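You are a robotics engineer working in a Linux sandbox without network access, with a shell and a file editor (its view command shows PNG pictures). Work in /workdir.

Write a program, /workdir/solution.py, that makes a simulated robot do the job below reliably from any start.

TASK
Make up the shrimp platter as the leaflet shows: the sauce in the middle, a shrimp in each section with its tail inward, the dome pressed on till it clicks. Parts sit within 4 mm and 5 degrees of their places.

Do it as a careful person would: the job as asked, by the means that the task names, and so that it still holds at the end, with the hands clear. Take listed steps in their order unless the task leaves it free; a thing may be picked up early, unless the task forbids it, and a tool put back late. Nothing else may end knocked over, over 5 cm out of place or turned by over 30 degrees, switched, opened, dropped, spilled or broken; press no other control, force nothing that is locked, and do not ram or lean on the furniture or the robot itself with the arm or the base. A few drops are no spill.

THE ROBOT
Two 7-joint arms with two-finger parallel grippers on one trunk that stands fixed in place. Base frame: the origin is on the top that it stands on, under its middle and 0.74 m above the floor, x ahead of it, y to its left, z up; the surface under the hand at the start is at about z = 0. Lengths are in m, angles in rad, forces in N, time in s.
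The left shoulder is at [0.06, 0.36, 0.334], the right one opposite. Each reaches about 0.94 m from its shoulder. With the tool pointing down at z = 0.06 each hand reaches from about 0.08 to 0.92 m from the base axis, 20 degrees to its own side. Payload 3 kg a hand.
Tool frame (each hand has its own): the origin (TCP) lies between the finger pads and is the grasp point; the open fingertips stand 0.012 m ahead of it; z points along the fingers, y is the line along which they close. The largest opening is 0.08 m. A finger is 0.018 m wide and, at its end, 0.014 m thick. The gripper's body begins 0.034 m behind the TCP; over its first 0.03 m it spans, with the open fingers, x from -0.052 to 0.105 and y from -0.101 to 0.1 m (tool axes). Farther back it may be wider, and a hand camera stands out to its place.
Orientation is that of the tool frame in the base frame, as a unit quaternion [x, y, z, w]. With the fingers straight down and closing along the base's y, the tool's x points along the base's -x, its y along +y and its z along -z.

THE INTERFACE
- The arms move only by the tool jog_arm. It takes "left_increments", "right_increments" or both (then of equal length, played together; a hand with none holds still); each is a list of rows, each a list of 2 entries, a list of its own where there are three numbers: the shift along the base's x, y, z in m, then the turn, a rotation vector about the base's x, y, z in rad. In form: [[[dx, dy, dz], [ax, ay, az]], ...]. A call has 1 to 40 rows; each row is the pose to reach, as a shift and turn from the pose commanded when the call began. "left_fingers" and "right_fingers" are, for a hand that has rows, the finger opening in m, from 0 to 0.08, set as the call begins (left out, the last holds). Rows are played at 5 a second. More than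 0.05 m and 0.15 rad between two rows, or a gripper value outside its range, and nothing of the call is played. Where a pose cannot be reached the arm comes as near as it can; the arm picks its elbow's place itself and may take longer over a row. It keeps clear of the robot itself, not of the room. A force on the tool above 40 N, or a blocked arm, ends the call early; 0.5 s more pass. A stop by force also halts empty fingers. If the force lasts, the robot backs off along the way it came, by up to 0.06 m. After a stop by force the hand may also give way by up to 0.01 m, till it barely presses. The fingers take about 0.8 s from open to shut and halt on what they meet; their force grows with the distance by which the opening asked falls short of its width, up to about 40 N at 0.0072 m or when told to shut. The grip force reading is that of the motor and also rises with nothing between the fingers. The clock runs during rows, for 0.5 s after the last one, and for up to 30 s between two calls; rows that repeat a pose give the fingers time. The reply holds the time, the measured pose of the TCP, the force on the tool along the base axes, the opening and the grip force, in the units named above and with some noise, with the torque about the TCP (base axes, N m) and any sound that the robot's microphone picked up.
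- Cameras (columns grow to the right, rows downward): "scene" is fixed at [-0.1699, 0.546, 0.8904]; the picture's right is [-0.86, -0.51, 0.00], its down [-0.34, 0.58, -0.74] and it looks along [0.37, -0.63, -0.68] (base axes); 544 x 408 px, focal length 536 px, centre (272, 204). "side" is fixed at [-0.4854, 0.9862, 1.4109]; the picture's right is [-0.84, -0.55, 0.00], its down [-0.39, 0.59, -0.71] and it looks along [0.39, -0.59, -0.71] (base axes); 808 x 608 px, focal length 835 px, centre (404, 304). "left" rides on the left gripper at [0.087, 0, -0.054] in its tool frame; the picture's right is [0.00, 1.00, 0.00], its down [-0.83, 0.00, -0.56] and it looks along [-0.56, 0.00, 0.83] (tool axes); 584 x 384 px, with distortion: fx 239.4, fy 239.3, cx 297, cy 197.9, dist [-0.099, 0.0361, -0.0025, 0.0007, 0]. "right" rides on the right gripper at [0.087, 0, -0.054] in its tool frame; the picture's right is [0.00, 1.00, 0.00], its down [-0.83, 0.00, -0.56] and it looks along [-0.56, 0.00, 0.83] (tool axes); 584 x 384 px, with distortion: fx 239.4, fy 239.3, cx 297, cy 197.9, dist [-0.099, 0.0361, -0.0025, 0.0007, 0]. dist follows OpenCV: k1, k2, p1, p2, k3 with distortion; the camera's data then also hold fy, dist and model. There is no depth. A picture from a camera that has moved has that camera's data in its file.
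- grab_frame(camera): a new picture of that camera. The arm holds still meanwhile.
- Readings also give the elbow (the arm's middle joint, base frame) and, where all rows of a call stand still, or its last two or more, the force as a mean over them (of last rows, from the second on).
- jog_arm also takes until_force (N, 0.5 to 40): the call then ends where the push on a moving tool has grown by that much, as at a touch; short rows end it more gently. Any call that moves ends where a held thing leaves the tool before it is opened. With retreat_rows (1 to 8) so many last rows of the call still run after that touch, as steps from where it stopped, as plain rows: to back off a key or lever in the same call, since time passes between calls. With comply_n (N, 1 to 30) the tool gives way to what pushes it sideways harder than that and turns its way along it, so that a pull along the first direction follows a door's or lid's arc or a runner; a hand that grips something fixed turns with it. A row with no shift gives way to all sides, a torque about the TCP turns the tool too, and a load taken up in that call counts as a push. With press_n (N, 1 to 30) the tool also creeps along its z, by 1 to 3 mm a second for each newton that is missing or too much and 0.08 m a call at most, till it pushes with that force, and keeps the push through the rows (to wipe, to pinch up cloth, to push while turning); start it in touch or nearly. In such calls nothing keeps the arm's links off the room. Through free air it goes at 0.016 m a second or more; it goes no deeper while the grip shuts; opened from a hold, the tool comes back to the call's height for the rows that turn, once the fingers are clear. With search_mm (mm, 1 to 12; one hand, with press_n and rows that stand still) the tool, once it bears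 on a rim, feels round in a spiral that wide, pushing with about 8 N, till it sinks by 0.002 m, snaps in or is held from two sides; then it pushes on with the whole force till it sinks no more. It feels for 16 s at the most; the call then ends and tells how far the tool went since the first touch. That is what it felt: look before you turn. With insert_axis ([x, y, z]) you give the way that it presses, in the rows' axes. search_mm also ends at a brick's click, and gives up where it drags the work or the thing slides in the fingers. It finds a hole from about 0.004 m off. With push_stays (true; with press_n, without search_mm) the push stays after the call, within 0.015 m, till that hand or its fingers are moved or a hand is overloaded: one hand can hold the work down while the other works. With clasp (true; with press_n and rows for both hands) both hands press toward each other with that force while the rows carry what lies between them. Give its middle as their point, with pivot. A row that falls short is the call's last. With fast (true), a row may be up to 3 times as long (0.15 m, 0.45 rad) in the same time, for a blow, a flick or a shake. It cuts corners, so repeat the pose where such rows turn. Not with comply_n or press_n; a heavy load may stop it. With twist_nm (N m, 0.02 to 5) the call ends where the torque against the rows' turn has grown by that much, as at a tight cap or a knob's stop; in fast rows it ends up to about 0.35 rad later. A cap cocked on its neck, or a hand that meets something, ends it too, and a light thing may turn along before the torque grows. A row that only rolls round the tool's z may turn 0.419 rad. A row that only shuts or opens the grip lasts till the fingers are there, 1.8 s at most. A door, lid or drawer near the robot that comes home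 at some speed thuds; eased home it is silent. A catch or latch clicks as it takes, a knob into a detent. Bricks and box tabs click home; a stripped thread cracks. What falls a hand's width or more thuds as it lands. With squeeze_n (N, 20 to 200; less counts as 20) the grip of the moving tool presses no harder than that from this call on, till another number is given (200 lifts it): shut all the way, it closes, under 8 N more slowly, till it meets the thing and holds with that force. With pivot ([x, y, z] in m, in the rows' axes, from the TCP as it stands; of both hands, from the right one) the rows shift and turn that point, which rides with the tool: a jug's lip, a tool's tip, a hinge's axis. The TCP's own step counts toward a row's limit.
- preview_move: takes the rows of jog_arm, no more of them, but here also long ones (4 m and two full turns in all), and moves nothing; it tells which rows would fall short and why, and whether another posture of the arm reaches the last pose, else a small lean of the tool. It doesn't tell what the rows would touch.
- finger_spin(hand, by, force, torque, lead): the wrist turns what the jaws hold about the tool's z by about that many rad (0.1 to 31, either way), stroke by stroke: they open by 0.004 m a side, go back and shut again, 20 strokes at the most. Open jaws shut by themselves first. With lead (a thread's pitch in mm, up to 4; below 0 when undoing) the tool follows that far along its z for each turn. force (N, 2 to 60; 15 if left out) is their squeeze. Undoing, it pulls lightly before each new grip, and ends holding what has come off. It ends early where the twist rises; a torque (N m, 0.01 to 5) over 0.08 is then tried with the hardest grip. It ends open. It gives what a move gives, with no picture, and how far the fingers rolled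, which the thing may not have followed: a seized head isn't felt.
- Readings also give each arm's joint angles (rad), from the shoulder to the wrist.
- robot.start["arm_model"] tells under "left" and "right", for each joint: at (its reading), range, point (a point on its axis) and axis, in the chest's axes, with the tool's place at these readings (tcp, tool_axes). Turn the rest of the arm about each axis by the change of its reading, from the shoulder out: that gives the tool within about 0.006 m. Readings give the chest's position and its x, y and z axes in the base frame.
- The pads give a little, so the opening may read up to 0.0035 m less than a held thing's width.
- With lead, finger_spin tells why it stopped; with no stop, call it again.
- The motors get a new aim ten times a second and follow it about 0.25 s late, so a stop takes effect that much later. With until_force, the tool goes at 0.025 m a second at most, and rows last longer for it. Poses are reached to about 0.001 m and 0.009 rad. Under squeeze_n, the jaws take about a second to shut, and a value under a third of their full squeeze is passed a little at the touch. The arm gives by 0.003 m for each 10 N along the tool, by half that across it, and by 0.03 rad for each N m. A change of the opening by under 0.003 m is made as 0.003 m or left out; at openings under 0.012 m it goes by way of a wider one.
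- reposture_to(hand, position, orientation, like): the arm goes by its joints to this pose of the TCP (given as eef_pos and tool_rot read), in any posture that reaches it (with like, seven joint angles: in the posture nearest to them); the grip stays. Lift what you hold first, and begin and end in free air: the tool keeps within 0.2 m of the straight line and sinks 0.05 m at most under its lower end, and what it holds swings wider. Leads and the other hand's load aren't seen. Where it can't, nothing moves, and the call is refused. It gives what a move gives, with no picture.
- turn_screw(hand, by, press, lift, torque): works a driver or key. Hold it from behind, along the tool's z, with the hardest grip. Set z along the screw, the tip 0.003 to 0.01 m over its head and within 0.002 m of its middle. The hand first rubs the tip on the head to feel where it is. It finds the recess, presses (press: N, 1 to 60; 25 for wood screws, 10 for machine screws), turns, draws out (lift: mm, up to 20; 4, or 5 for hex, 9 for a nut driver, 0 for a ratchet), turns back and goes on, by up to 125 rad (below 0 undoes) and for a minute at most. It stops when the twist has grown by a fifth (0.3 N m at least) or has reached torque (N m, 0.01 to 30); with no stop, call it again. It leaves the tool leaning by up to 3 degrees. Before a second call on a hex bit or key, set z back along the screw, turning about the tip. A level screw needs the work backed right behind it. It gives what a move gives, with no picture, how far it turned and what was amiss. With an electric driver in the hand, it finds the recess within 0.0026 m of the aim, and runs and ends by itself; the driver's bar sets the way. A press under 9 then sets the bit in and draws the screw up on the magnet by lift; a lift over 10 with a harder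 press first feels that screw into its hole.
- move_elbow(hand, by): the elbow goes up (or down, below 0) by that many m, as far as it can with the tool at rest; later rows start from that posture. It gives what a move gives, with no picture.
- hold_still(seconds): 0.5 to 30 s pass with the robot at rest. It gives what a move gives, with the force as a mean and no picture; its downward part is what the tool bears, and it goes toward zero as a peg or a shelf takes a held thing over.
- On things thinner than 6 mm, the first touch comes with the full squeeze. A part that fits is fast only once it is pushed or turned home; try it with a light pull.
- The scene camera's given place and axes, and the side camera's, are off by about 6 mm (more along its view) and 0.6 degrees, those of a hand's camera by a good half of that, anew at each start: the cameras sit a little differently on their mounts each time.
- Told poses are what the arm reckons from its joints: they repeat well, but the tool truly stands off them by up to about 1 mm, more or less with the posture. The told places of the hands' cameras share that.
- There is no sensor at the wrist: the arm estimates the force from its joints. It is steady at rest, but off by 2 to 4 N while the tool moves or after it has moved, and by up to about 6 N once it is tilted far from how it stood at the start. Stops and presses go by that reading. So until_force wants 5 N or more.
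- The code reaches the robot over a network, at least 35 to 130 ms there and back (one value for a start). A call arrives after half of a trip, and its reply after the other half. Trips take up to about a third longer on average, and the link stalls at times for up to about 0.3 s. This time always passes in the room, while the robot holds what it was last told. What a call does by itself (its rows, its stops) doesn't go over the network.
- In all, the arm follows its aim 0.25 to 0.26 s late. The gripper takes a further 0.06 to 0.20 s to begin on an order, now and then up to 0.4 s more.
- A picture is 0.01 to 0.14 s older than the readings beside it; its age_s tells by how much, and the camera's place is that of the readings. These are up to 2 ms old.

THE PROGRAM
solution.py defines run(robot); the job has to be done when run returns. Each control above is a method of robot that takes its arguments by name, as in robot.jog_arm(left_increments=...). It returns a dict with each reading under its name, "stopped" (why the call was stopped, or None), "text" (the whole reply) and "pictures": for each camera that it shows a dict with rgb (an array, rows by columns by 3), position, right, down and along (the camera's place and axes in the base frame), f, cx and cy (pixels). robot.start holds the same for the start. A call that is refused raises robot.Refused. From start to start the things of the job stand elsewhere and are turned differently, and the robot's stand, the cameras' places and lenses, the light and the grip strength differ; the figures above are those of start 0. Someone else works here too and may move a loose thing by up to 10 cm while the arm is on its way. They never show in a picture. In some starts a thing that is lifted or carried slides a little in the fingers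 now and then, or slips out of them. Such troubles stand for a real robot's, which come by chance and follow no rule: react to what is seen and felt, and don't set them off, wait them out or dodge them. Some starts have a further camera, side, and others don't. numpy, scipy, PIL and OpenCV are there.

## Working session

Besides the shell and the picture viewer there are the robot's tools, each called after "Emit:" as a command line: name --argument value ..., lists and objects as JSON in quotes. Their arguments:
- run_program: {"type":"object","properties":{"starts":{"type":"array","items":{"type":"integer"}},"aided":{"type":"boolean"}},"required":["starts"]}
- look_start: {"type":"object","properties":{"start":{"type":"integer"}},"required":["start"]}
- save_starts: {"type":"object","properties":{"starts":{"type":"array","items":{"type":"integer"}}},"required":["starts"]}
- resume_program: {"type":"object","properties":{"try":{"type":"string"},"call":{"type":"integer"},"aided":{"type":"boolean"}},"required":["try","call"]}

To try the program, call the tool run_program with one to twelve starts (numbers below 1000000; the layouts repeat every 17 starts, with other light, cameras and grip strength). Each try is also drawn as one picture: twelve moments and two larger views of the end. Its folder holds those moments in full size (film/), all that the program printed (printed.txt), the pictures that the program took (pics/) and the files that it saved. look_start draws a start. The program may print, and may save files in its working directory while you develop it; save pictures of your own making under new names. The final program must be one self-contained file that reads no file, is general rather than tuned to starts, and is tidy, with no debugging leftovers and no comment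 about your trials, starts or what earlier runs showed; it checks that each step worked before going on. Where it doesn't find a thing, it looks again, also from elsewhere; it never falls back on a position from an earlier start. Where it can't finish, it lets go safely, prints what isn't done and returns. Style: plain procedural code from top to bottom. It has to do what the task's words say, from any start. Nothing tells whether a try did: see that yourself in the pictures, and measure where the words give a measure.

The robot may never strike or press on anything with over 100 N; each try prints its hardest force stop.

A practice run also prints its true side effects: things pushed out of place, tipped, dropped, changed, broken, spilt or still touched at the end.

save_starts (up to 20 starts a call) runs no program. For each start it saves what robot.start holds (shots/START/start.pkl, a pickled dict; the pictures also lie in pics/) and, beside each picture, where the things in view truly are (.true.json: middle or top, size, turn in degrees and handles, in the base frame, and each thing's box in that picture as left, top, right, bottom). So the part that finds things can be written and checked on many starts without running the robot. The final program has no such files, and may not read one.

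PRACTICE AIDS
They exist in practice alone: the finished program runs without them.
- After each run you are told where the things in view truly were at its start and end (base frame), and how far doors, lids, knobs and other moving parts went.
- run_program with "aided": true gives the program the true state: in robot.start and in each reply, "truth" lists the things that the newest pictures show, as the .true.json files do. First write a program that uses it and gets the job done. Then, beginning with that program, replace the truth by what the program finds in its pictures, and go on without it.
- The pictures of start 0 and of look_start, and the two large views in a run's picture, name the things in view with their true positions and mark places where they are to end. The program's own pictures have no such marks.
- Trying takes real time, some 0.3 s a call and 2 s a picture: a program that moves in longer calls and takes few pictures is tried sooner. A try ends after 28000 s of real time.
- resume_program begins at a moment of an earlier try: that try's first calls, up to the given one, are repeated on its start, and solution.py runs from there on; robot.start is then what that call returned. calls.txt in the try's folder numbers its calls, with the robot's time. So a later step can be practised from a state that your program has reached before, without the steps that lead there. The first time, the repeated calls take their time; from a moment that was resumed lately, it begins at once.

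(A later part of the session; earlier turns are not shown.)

```bash
cd /workdir/dev; ls -la; cat build.sh; cat p0_head.py p1_arm.py
```

```text
total 4564
drwxr-xr-x 2 agent agent    4096 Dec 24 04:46 .
drwxr-xr-x 8 agent agent    4096 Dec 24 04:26 ..
-rw-r--r-- 1 agent agent    2019 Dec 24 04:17 body.py
-rwxr-xr-x 1 agent agent     139 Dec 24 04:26 build.sh
-rw-r--r-- 1 agent agent     528 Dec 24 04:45 cache_010_start1.pkl
-rw-r--r-- 1 agent agent     528 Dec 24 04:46 cache_010_start12.pkl
-rw-r--r-- 1 agent agent     528 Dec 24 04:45 cache_010_start16.pkl
-rw-r--r-- 1 agent agent     528 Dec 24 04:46 cache_010_start6.pkl
-rw-r--r-- 1 agent agent     528 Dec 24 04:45 cache_010_start7.pkl
-rw-r--r-- 1 agent agent     528 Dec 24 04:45 cache_010_start9.pkl
-rw-r--r-- 1 agent agent     528 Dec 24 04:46 cache_014_start107.pkl
-rw-r--r-- 1 agent agent     528 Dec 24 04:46 cache_014_start109.pkl
-rw-r--r-- 1 agent agent     528 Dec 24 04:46 cache_014_start114.pkl
-rw-r--r-- 1 agent agent     528 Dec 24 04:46 cache_014_start2.pkl
-rw-r--r-- 1 agent agent     192 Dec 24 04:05 cal5r.npy
-rw-r--r-- 1 agent agent    3530 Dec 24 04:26 collect.py
-rw-r--r-- 1 agent agent    2592 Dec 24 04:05 common.py
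-rw-r--r-- 1 agent agent    2937 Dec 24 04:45 ev.py
-rw-r--r-- 1 agent agent    2465 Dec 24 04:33 exp.py
-rw-r--r-- 1 agent agent    3609 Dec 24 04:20 feas.py
-rw-r--r-- 1 agent agent    2063 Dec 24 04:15 kin.py
-rw-r--r-- 1 agent agent    1162 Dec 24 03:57 leaf.py
-rw-r--r-- 1 agent agent    1422 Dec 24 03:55 lib0.py
-rw-r--r-- 1 agent agent    4692 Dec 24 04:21 lib1.py
-rw-r--r-- 1 agent agent 2901038 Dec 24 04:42 m1.png
-rw-r--r-- 1 agent agent  301241 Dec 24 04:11 m2.png
-rw-r--r-- 1 agent agent 1289704 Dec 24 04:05 m3.png
-rw-r--r-- 1 agent agent    1245 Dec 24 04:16 mast.py
-rw-r--r-- 1 agent agent    1428 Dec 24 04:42 ortho.py
-rw-r--r-- 1 agent agent     529 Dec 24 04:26 p0_head.py
-rw-r--r-- 1 agent agent    7631 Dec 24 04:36 p1_arm.py
-rw-r--r-- 1 agent agent    5175 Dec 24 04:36 p2_move.py
-rw-r--r-- 1 agent agent    8451 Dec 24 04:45 p3_see.py
-rw-r--r-- 1 agent agent    8247 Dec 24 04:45 p4_find.py
-rw-r--r-- 1 agent agent    1724 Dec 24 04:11 plan.py
-rw-r--r-- 1 agent agent    2407 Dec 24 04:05 plat.py
-rw-r--r-- 1 agent agent    1403 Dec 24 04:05 plat2.py
-rw-r--r-- 1 agent agent    3733 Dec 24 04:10 shape.py
-rw-r--r-- 1 agent agent     704 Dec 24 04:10 shrimp.npy
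#!/bin/bash
cd /workdir/dev; cat "$@" > ../solution.py; python -m pyflakes ../solution.py 2>/dev/null; python -m py_compile ../solution.py
"""Makes up the shrimp platter: the sauce cup, then eight shrimps, then the dome.

Everything is found with the hand cameras. Lengths are in m, angles in rad, in the base frame.
"""
from types import SimpleNamespace

import cv2
import numpy as np
from numpy.linalg import norm
from scipy import ndimage
from scipy.optimize import least_squares
from scipy.spatial.distance import cdist
from scipy.spatial.transform import Rotation


class Trouble(Exception):
    """A step didn't work; the caller looks again and tries anew."""


# ---------------------------------------------------------------- the arms

SIDE = {'left': 1, 'right': -1}
OTHER = {'left': 'right', 'right': 'left'}
UP = np.array([0.0, 0.0, 1.0])
LIMITS = np.array([[-2.862, 2.862], [-1.728, 1.728], [-2.862, 2.862], [0.55, 3.037],
                   [-2.862, 2.862], [-0.576, 3.124], [-3.648, 2.077]])
LINKS = np.array([[0, 0, 0], [0, 0, 0], [0.0825, 0, 0.316], [-0.0825, 0, 0.384],
                  [0, 0, 0], [-0.088, 0, 0.107], [0, 0, 0.1]])
PARKED = np.array([[turn, -0.45, 0, 1.6, 0, 2.3, 0] for turn in (-0.8, -1.4, -0.2, -2.0, -2.6, 0.3)])
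CAMERA_ON_TOOL = np.array([0.087, 0, -0.054])


def chain(first, last, count):
    return np.linspace(first, last, count).tolist()


# Balls (x, y, z, radius) that stand for the seven links, each in the frame that link_frames gives.
LINK_BALLS = [
    chain([0, -0.075, 0, 0.056], [0, 0.075, 0, 0.056], 3),
    chain([0, 0, 0.1, 0.058], [0, 0, 0.25, 0.056], 3),
    chain([0, -0.06, 0, 0.053], [0, 0.06, 0, 0.053], 3),
    chain([0, 0, -0.3, 0.056], [0, 0, -0.21, 0.055], 2),
    chain([0, 0.055, -0.15, 0.04], [0, 0.08, 0, 0.047], 4) + [[0, 0, 0, 0.05]],
    chain([0, 0, -0.15, 0.046], [0, 0, -0.035, 0.046], 4),
    chain([0, -0.072, -0.066, 0.034], [0, 0.072, -0.066, 0.034], 5)
    + [[0.082, 0, -0.06, 0.026], [0.045, 0, -0.08, 0.025], [-0.032, 0, -0.056, 0.019]]
    + [ball for s in (-1, 1) for ball in ([0, 0.06 * s, -0.12, 0.025], [0, 0.036 * s, 0, 0.011])]]
BALLS = np.concatenate(LINK_BALLS)
LINK_OF_BALL = np.repeat(np.arange(7), [len(balls) for balls in LINK_BALLS])
IS_FINGER = (LINK_OF_BALL == 6) & (BALLS[:, 2] == 0)
# The same for what doesn't move: the mast with its bracket, and the columns under the shoulders.
STAND_BALLS = np.array(
    [[0, 0, 0.02, 0.05]] + chain([0.035, 0, 0.095, 0.026], [-0.07, 0, 0.095, 0.026], 4)
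    + chain([-0.005, 0, 0.14, 0.028], [-0.17, 0, 0.9, 0.028], 16)
    + [ball for y in (-0.36, 0.36) for ball in chain([0.06, y, 0.16, 0.062], [0.06, y, 0.28, 0.06], 4)])


def about(axis, angle):
    """Rotation matrices about a base axis, one for each angle."""
    angle = np.asarray(angle, float)
    i, j = {'x': (1, 2), 'y': (2, 0), 'z': (0, 1)}[axis]
    matrix = np.zeros(angle.shape + (3, 3)) + np.eye(3)
    matrix[..., i, i] = matrix[..., j, j] = np.cos(angle)
    matrix[..., j, i], matrix[..., i, j] = np.sin(angle), -np.sin(angle)
    return matrix


def wrap(angle, period=2 * np.pi):
    return (angle + period / 2) % period - period / 2


def pointing_down(yaw, pitch=0.0, roll=0.0):
    """The tool's axes with the fingers down; a pitch above 0 swings them away from the camera."""
    return about('z', yaw) @ about('y', np.pi - pitch) @ about('x', roll)


def shoulder(hand):
    return np.array([0.06, 0.36 * SIDE[hand], 0.334])


def link_frames(hand, q):
    """Place and axes after each joint, for one posture or many; the last is the tool's."""
    p, R, frames = shoulder(hand), np.eye(3), []
    for k, axis in enumerate('zyzyzyz'):
        R = R @ about(axis, q[..., k] * (-SIDE[hand] if axis == 'z' else 1))
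        p = p + R @ LINKS[k]
        frames.append((p, R))
    return frames


def postures(hand, p, R):
    """The joint angles that put the tool at this pose, sampled along the last joint."""
    last = np.arange(*LIMITS[6], 0.02)
    q7, branch = np.tile(last, 4), np.repeat(np.arange(4), len(last))
    flange = R @ about('z', SIDE[hand] * q7)
    reach = p - flange @ (LINKS[5] + LINKS[6]) - shoulder(hand)
    upper, fore = norm(LINKS[2:4], axis=1)
    with np.errstate(invalid='ignore', divide='ignore'):
        q4 = np.arccos(((reach ** 2).sum(1) - upper ** 2 - fore ** 2) / (2 * upper * fore)) + 0.467
        at_elbow = about('y', -q4) @ LINKS[2] + LINKS[3]
        at_wrist = np.einsum('nij,ni->nj', flange, reach)
        q5 = np.arcsin(-at_wrist[:, 1] / at_elbow[:, 0])
        q5 = np.where(branch % 2, np.sign(q5) * np.pi - q5, q5)
        q6 = np.arctan2(at_elbow[:, 0] * np.cos(q5), at_elbow[:, 2]) - np.arctan2(at_wrist[:, 0], at_wrist[:, 2])
        q6 = wrap(q6 - 2) + 2
        arm = flange @ about('y', -q6) @ about('z', -q5) @ about('y', -q4)
        s = np.where(branch // 2, -1, 1)
        q = np.c_[np.arctan2(s * arm[:, 1, 2], s * arm[:, 0, 2]), s * np.arccos(arm[:, 2, 2]),
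                  np.arctan2(s * arm[:, 2, 1], -s * arm[:, 2, 0]), q4, q5, q6, q7]
    q[:, 0:5:2] *= -SIDE[hand]
    return q[((q > LIMITS[:, 0]) & (q < LIMITS[:, 1])).all(1)]


def ball_places(frames):
    return np.concatenate([p[..., None, :] + BALLS[LINK_OF_BALL == k, :3] @ np.swapaxes(R, -1, -2)
                           for k, (p, R) in enumerate(frames)], -2)


def robot_gap(hand, P, other_q=None):
    """How far the arm's balls P (postures, balls, 3) stay from the rest of the robot.

    Without the other arm's posture, that arm counts as a column: it can be turned out of the way.
    """
    radius = BALLS[:, 3]
    if other_q is None:
        other = chain([*shoulder(OTHER[hand]), 0.07], [*shoulder(OTHER[hand])[:2], 0.7, 0.08], 5)
    else:
        other = np.c_[ball_places(link_frames(OTHER[hand], other_q)), radius]
    fixed = np.r_[STAND_BALLS, other]
    outer = LINK_OF_BALL >= 2
    gap = (cdist(P[:, outer].reshape(-1, 3), fixed[:, :3]) - fixed[:, 3]).min(1).reshape(len(P), -1)
    beside = np.hypot(P[:, outer, 0] - 0.06, abs(P[:, outer, 1]) - 0.36) - 0.1
    feet = np.where(P[:, outer, 2] > 0.145, np.hypot(np.maximum(beside, 0), P[:, outer, 2] - 0.145), beside)
    gap = (np.minimum(gap, feet) - radius[outer]).min(1)
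    for a, b in ((LINK_OF_BALL >= 4, LINK_OF_BALL <= 1), (LINK_OF_BALL == 6, LINK_OF_BALL == 3)):
        gap = np.minimum(gap, (norm(P[:, a, None] - P[:, None, b], axis=3) - radius[a, None] - radius[b]).min((1, 2)))
    return gap


def room_gap(job, P):
    """How far points stay from the leaning leaflet and from the wall behind it."""
    local = (P - job.leaflet.foot) @ about('z', job.leaflet.yaw)
    face = -0.866 * local[..., 0] + 0.5 * local[..., 2]
    beside = np.maximum(abs(local[..., 1]) - job.leaflet.half_width, local[..., 2] - 0.27)
    return np.minimum(np.maximum(face, beside), job.leaflet.foot[0] + 0.16 - P[..., 0])


def strain(job, hand, Q):
    """The cost of postures: it grows near a joint's end and near anything the arm could meet."""
    P = ball_places(link_frames(hand, Q))
    robot = robot_gap(hand, P)
    room = (np.minimum(room_gap(job, P), P[..., 2] + IS_FINGER) - BALLS[:, 3]).min(1)
    slack = np.minimum(Q - LIMITS[:, 0], LIMITS[:, 1] - Q).min(1)
    cost = 0.5 * abs(Q[:, 4]) + 0.15 * abs(Q[:, 2]) + 0.1 * abs(Q[:, 0]) + 1.0 * (Q[:, 1] > 1.3)
    for gap, comfortable in ((robot, 0.04), (room, 0.03), (slack, 0.2)):
        cost += 4 * np.clip(1 - gap / comfortable, 0, None) ** 2
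    return np.where((robot > -0.002) & (room > 0.004) & (slack > 0.03), cost, np.inf)


def easiest_posture(job, hand, p, R, near=None):
    """The cost and the joint angles of the easiest posture for a pose; the cost is inf if there is none."""
    Q = postures(hand, p, R)
    if near is not None:
        Q = Q[abs(Q - near).max(1) < 0.8]
    if not len(Q):
        return np.inf, None
    Q = Q[::max(1, len(Q) // 40)]
    cost = strain(job, hand, Q) + (0 if near is None else 2 * norm(Q - near, axis=1))
    return cost.min(), Q[cost.argmin()]


def approach_posture(job, hand, p, R, back):
    """The same for a pose that is come to in a straight line; the posture is that of the line's start."""
    cost, q = easiest_posture(job, hand, p, R)
    if cost < np.inf:
        more, q = easiest_posture(job, hand, p + back, R, q)
        cost += 0.3 * more
    return cost, q
```

```bash
cd /workdir/dev; cat p2_move.py p3_see.py
```

```text
# ---------------------------------------------------------------- moving

def command(job, control, **arguments):
    job.now = getattr(job.robot, control)(**arguments)
    return job.now


def joints(job, hand):
    return np.array(job.now[hand + '_joint angles'])


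def tool_pose(job, hand):
    return np.array(job.now[hand + '_eef_pos']), Rotation.from_quat(job.now[hand + '_tool_rot']).as_matrix()


def rows_to(job, hand, p, R, step):
    here, axes = tool_pose(job, hand)
    shift, turn = p - here, Rotation.from_matrix(R @ axes.T).as_rotvec()
    count = int(np.clip(np.ceil(max(norm(shift) / step, norm(turn) / 0.1)), 1, 40))
    return {hand + '_increments': [[(shift * k / count).tolist(), (turn * k / count).tolist()]
                                   for k in range(1, count + 1)]}


def slide(job, hand, p, R, step=0.02, opening=None, **options):
    """Moves the tool in a straight line and returns by how much it fell short."""
    if opening is not None:
        options[hand + '_fingers'] = float(opening)
    command(job, 'jog_arm', **rows_to(job, hand, p, R, step), **options)
    return norm(tool_pose(job, hand)[0] - p)


def feel_down(job, hand, p, R):
    """Goes the last of the way slowly and stops at a touch; returns by how much it fell short."""
    return slide(job, hand, p, R, step=0.0015, until_force=5)


def in_reach(job, hand, p, R):
    return 'fall short' not in job.robot.preview_move(**rows_to(job, hand, p, R, 0.01))['text']


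def set_fingers(job, hand, opening):
    """Opens or shuts the fingers with the arm at rest, and returns the gap that they come to."""
    command(job, 'jog_arm', **{hand + '_increments': [[[0, 0, 0], [0, 0, 0]]] * 2, hand + '_fingers': float(opening)})
    return job.now[hand + '_finger_gap']


def way_gaps(job, hand, Q):
    """For postures along a way: the gaps to the robot, and to the room with what stands on the table."""
    P = ball_places(link_frames(hand, Q))
    gap = np.minimum(room_gap(job, P), P[..., 2] - 0.045)
    if job.dome is not None:
        gap = np.minimum(gap, np.maximum(norm(P[..., :2] - job.dome[:2], axis=2) - 0.13, P[..., 2] - 0.085))
    return robot_gap(hand, P, joints(job, OTHER[hand])), (gap - BALLS[:, 3] - 0.01 * IS_FINGER).min(1)


def way_is_free(job, hand, a, b):
    """Whether the joints can turn evenly from a to b; near the ends the arm may be as tight as it is there."""
    Q = np.linspace(a, b, int(abs(b - a).max() / 0.04) + 3)
    gone, to_go = norm(Q - a, axis=1), norm(Q - b, axis=1)
    for gap in way_gaps(job, hand, Q):
        least = np.minimum(np.minimum(gap[0] + 0.02 * gone, gap[-1] + 0.02 * to_go) - 0.004, 0.02)
        if (gap < least).any():
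            return False
    return True


def find_way(job, hand, goal):
    """The postures to pass through, ending with the goal."""
    start = joints(job, hand)
    if way_is_free(job, hand, start, goal):
        return [goal]
    for spread in (0.1, 0.2, 0.3, 0.45, 0.6, 0.9):
        vias = start + (goal - start) * job.random.random((150, 1)) + spread * job.random.standard_normal((150, 7))
        vias = np.clip(vias, LIMITS[:, 0] + 0.1, LIMITS[:, 1] - 0.1)
        vias = vias[np.minimum(*way_gaps(job, hand, vias)) > 0.03]
        for via in vias[np.argsort(norm(vias - start, axis=1) + norm(vias - goal, axis=1))]:
            if way_is_free(job, hand, start, via) and way_is_free(job, hand, via, goal):
                return [via, goal]
    raise Trouble('no free way for the arm')


def turn_joints(job, hand, q):
    """Turns the joints evenly to q, in legs short enough to keep to that way; tight bits go in straight lines."""
    start = joints(job, hand)
    p, R = link_frames(hand, q)[-1]
    if abs(q - start)[:6].max() < 1.3:
        try:
            command(job, 'reposture_to', hand=hand, position=p.tolist(),
                    orientation=Rotation.from_matrix(R).as_quat().tolist(), like=q.tolist())
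        except job.robot.Refused:
            pass
        else:
            if job.now['stopped']:
                raise Trouble(job.now['stopped'])
            return
    here, axes = tool_pose(job, hand)
    if norm(p - here) < 0.08 and Rotation.from_matrix(R @ axes.T).magnitude() < 0.4 and abs(q - start).max() < 1:
        if slide(job, hand, p, R) > 0.02:
            raise Trouble('the arm is blocked')
    else:
        turn_joints(job, hand, (start + q) / 2)
        turn_joints(job, hand, q)


def swing(job, hand, goal):
    for q in find_way(job, hand, goal):
        turn_joints(job, hand, q)


def travel(job, hand, q):
    """Brings one arm to a posture, after parking the other where it leaves the most room."""
    P = ball_places(link_frames(hand, np.array([q, joints(job, hand)])))
    gaps = np.array([np.minimum(robot_gap(hand, P, parked), [0.06, 0.02]).sum() for parked in PARKED])
    away = abs(PARKED - joints(job, OTHER[hand])).max(1)
    best = np.argmax(gaps + 0.004 * (away < 0.2) - 0.0001 * np.arange(len(PARKED)))
    if away[best] > 0.2:
        swing(job, OTHER[hand], PARKED[best])
    swing(job, hand, q)


def view_pose(camera, yaw, pitch):
    R = pointing_down(yaw, pitch)
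    return np.array(camera) - R @ CAMERA_ON_TOOL, R


# ---------------------------------------------------------------- pictures and outlines

def circles(*rings):
    """Level rings, one for each (radius, height)."""
    angle = np.linspace(0, 2 * np.pi, 72, endpoint=False)
    return np.array([np.c_[r * np.cos(angle), r * np.sin(angle), np.full(72, z)] for r, z in rings])


def shrimp_rings():
    """Cross-sections from head to tail: inner x, y, outer x, y, height of the middle, half thickness (mm)."""
    cuts = np.array([[7.6, -13.9, 24.2, -19.6, 6.8, 7.9], [6.9, -11.2, 27.8, -10.7, 7.8, 9.2],
                     [6.3, -5.7, 25.3, 2, 7.4, 9.1], [5, -3.4, 20, 9.9, 7.3, 8.9],
                     [0.6, 0.2, 10.7, 16.8, 7.1, 8.4], [-2.3, 1.1, -1.1, 18.3, 6.5, 7.6],
                     [-6.4, 1.4, -9.6, 16.6, 5.8, 6.8], [-10.9, -0.4, -18.7, 10.7, 5.1, 6],
                     [-14.4, -2.4, -22.5, 4.9, 4, 4.9], [-16.9, -5.5, -25.1, -3.1, 3.5, 3.7],
                     [-16.1, -9.2, -28.5, -11.6, 3.5, 2.6], [-14.9, -14.2, -28, -17.9, 1.6, 1.2]]) / 1000
    inner, outer = cuts[:, None, [0, 1, 4]], cuts[:, None, [2, 3, 4]]
    angle = np.linspace(0, 2 * np.pi, 24, endpoint=False)[:, None]
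    return (inner + outer) / 2 + (outer - inner) / 2 * np.cos(angle) + cuts[:, 5, None, None] * np.sin(angle) * UP


# A shape is a chain of rings, with the tone in which it stands out and the least step of that tone at its edge.
# Its pose is x, y, z of the middle of its foot, the turn about its own axis, and its lean about x and y.
SHRIMP = SimpleNamespace(rings=shrimp_rings(), tone='pink', step=0.04)
PLATTER = SimpleNamespace(rings=circles((0.120, 0), (0.134, 0.014), (0.120, 0.024)), tone='blue', step=0.25)
CUP_LID = SimpleNamespace(rings=circles((0.028, 0.035), (0.028, 0.036)), tone='white', step=0.1)
DOME_RIM = SimpleNamespace(rings=circles((0.130, 0), (0.130, 0.005)), tone='white', step=0.04)
DOME_KNOB = SimpleNamespace(rings=circles((0.012, 0.062), (0.014, 0.072), (0.014, 0.084)), tone='white', step=0.06)
ACROSS, FLAT, UPRIGHT, ROUND, FREE = [0, 1], [0, 1, 3], [0, 1, 2, 3], [0, 1, 2, 4, 5], [0, 1, 2, 3, 4, 5]


def axes_of(pose):
    return Rotation.from_rotvec([pose[4], pose[5], 0]).as_matrix() @ about('z', pose[3])


def placed(pose, points):
    return pose[:3] + np.asarray(points) @ axes_of(pose).T


def lean_of(pose):
    return norm(pose[4:])


def read_picture(job, hand, shot):
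    """A picture with its tones, and a mask of the part that the hand doesn't hide."""
    rgb = cv2.GaussianBlur(shot['rgb'].astype(np.float32), (0, 0), 0.7)
    log = np.log(rgb + 6)
    picture = SimpleNamespace(
        hand=hand, mount=job.mount[hand], position=np.array(shot['position']),
        axes=Rotation.from_matrix(np.c_[shot['right'], shot['down'], shot['along']]).as_matrix(),
        focal=np.array([shot['f'], shot.get('fy', shot['f'])]), centre=np.array([shot['cx'], shot['cy']]) - 0.5,
        dist=shot.get('dist', np.zeros(5)), rgb=rgb, white=log.min(2), blue=log[..., 2] - log[..., 0],
        pink=log @ np.float32([1, -1.5, 0.5]), free=np.zeros(rgb.shape[:2], np.float32))
    picture.free[3:-3, 3:-3] = 1
    p, R = tool_pose(job, hand)
    half = job.now[hand + '_finger_gap'] / 2
    parts = [[[x, s * (half + y), z] for x in (-0.013, 0.013)
              for y, z in ((-0.004, 0.015), (0.017, 0.015), (-0.004, -0.034), (0.04, -0.034))] for s in (-1, 1)]
    parts += [[[x, y, z] for x in (-0.02, 0.03) for y in (edge, edge + 0.04) for z in (-0.032, -0.06)]
              for edge in (-0.08, -0.04, 0, 0.04)]
    for part in parts:
        corners = project(picture, p + np.array(part) @ R.T)
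        cv2.fillConvexPoly(picture.free, cv2.convexHull(corners.round().astype(np.int32)), 0)
    return picture


def take_picture(job, hand):
    command(job, 'hold_still', seconds=0.5)
    return read_picture(job, hand, job.robot.grab_frame(camera=hand)['pictures'][hand])


def project(picture, P):
    """Pixel places of points; picture.mount tells how the camera truly sits, as a shift and a turn."""
    local = (P - picture.position) @ picture.axes - picture.mount[:3]
    local = local @ Rotation.from_rotvec(picture.mount[3:]).as_matrix()
    xy = local[..., :2] / np.maximum(local[..., 2:], 0.01)
    x, y = xy[..., 0], xy[..., 1]
    k1, k2, p1, p2, k3 = picture.dist
    r2 = np.minimum(x * x + y * y, 4)
    gain = 1 + r2 * (k1 + r2 * (k2 + r2 * k3))
    bent = np.stack([x * gain + 2 * p1 * x * y + p2 * (r2 + 2 * x * x),
                     y * gain + 2 * p2 * x * y + p1 * (r2 + 2 * y * y)], -1)
    return np.clip(picture.centre + picture.focal * bent, -3000, 3000)


def pixels(image, uv):
    uv = uv.astype(np.float32)
    return cv2.remap(image, uv[..., 0], uv[..., 1], cv2.INTER_LINEAR)


def outline(picture, shape, pose):
    """Points of a shape that lie on its outline in the picture, with their pixel places and outward normals."""
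    count = shape.rings.shape[1]
    points = shape.rings.reshape(-1, 3)
    uv = project(picture, placed(pose, points))
    hulls = [first + cv2.convexHull(uv[first:first + 2 * count].astype(np.float32), returnPoints=False)[:, 0]
             for first in range(0, len(points) - count, count)]
    found = []
    for hull in hulls:
        after = np.roll(hull, -1)
        sides = uv[after] - uv[hull]
        length = norm(sides, axis=1) + 1e-9
        along = np.r_[0, np.cumsum(length)]
        marks = np.arange(1e-6, along[-1], max(2.0, along[-1] / 300))
        k = np.searchsorted(along, marks) - 1
        part = ((marks - along[k]) / length[k])[:, None]
        found.append(np.c_[points[hull[k]] * (1 - part) + points[after[k]] * part,
                           uv[hull[k]] + sides[k] * part, sides[k, ::-1] * [1, -1] / length[k, None]])
    found = np.concatenate(found)
    outside = found[:, 3:5] + 0.3 * found[:, 5:]
    keep = pixels(picture.free, outside[None])[0] > 0.99
    for hull in hulls:
        sides = np.roll(uv[hull], -1, 0) - uv[hull]
        normals = sides[:, ::-1] * [1, -1]
        keep &= (outside @ normals.T > (uv[hull] * normals).sum(1)).any(1)
    return found[keep, :3], found[keep, 3:5], found[keep, 5:]


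def find_edges(picture, shape, pose, reach):
    """For each point of the outline: the edge within reach pixels across it, and whether that edge is clear."""
    points, uv, normals = outline(picture, shape, pose)
    if not len(points):
        return points, uv, normals, np.zeros(0, bool)
    across = np.arange(-reach - 3, reach + 3.01, 0.25)
    lines = uv[:, None] + across[:, None] * normals[:, None]
    tone = pixels(getattr(picture, shape.tone), lines)
    if shape.tone == 'pink':
        tone = np.minimum(tone, np.percentile(tone[:, :8], 60))
    step = ndimage.correlate1d(tone, np.r_[np.ones(10), 0, -np.ones(10)] / 10, axis=1)[:, 12:-12]
    rough = across[12:-12][(step * np.exp(-0.2 * (across[12:-12] / reach) ** 2)).argmax(1)]
    colour = pixels(picture.rgb, lines)
    slope = norm(colour[:, 4:] - colour[:, :-4], axis=2) * np.exp(-0.5 * ((across[2:-2] - rough[:, None]) / 1.2) ** 2)
    fine = across[2:-2][slope.argmax(1)]
    return points, uv + fine[:, None] * normals, normals, step.max(1) > shape.step


def misses(picture, pose, edges):
    points, uv, normals, clear = edges
    return ((project(picture, placed(pose, points)) - uv) * normals).sum(1)[clear]


def fit(pictures, shapes, pose, free, reaches=(8, 5, 3, 2)):
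    """Moves the free entries of a pose till the outline lies on the edges; also returns the share of it that does."""
    pose = np.array(pose, float)
    pairs = [(picture, shape) for picture in pictures for shape in shapes]
    unit = np.array([0.001, 0.001, 0.001, 0.04, 0.04, 0.04])[free]
    for reach in reaches:
        edges = [find_edges(picture, shape, pose, reach) for picture, shape in pairs]
        if sum(edge[3].sum() for edge in edges) < 20:
            return pose, 0.0

        def errors(change):
            trial = pose.copy()
            trial[free] += change * unit
            return np.concatenate([misses(pair[0], trial, edge) for pair, edge in zip(pairs, edges)] + [0.2 * change])
        result = least_squares(errors, np.zeros(len(free)), loss='cauchy', f_scale=0.25 * reach, max_nfev=12)
        pose[free] += result.x * unit
    edges = [find_edges(picture, shape, pose, 4) for picture, shape in pairs]
    near = sum((abs(misses(pair[0], pose, edge)) < 1.1).sum() for pair, edge in zip(pairs, edges))
    return pose, near / max(sum(len(edge[0]) for edge in edges), 40)
```

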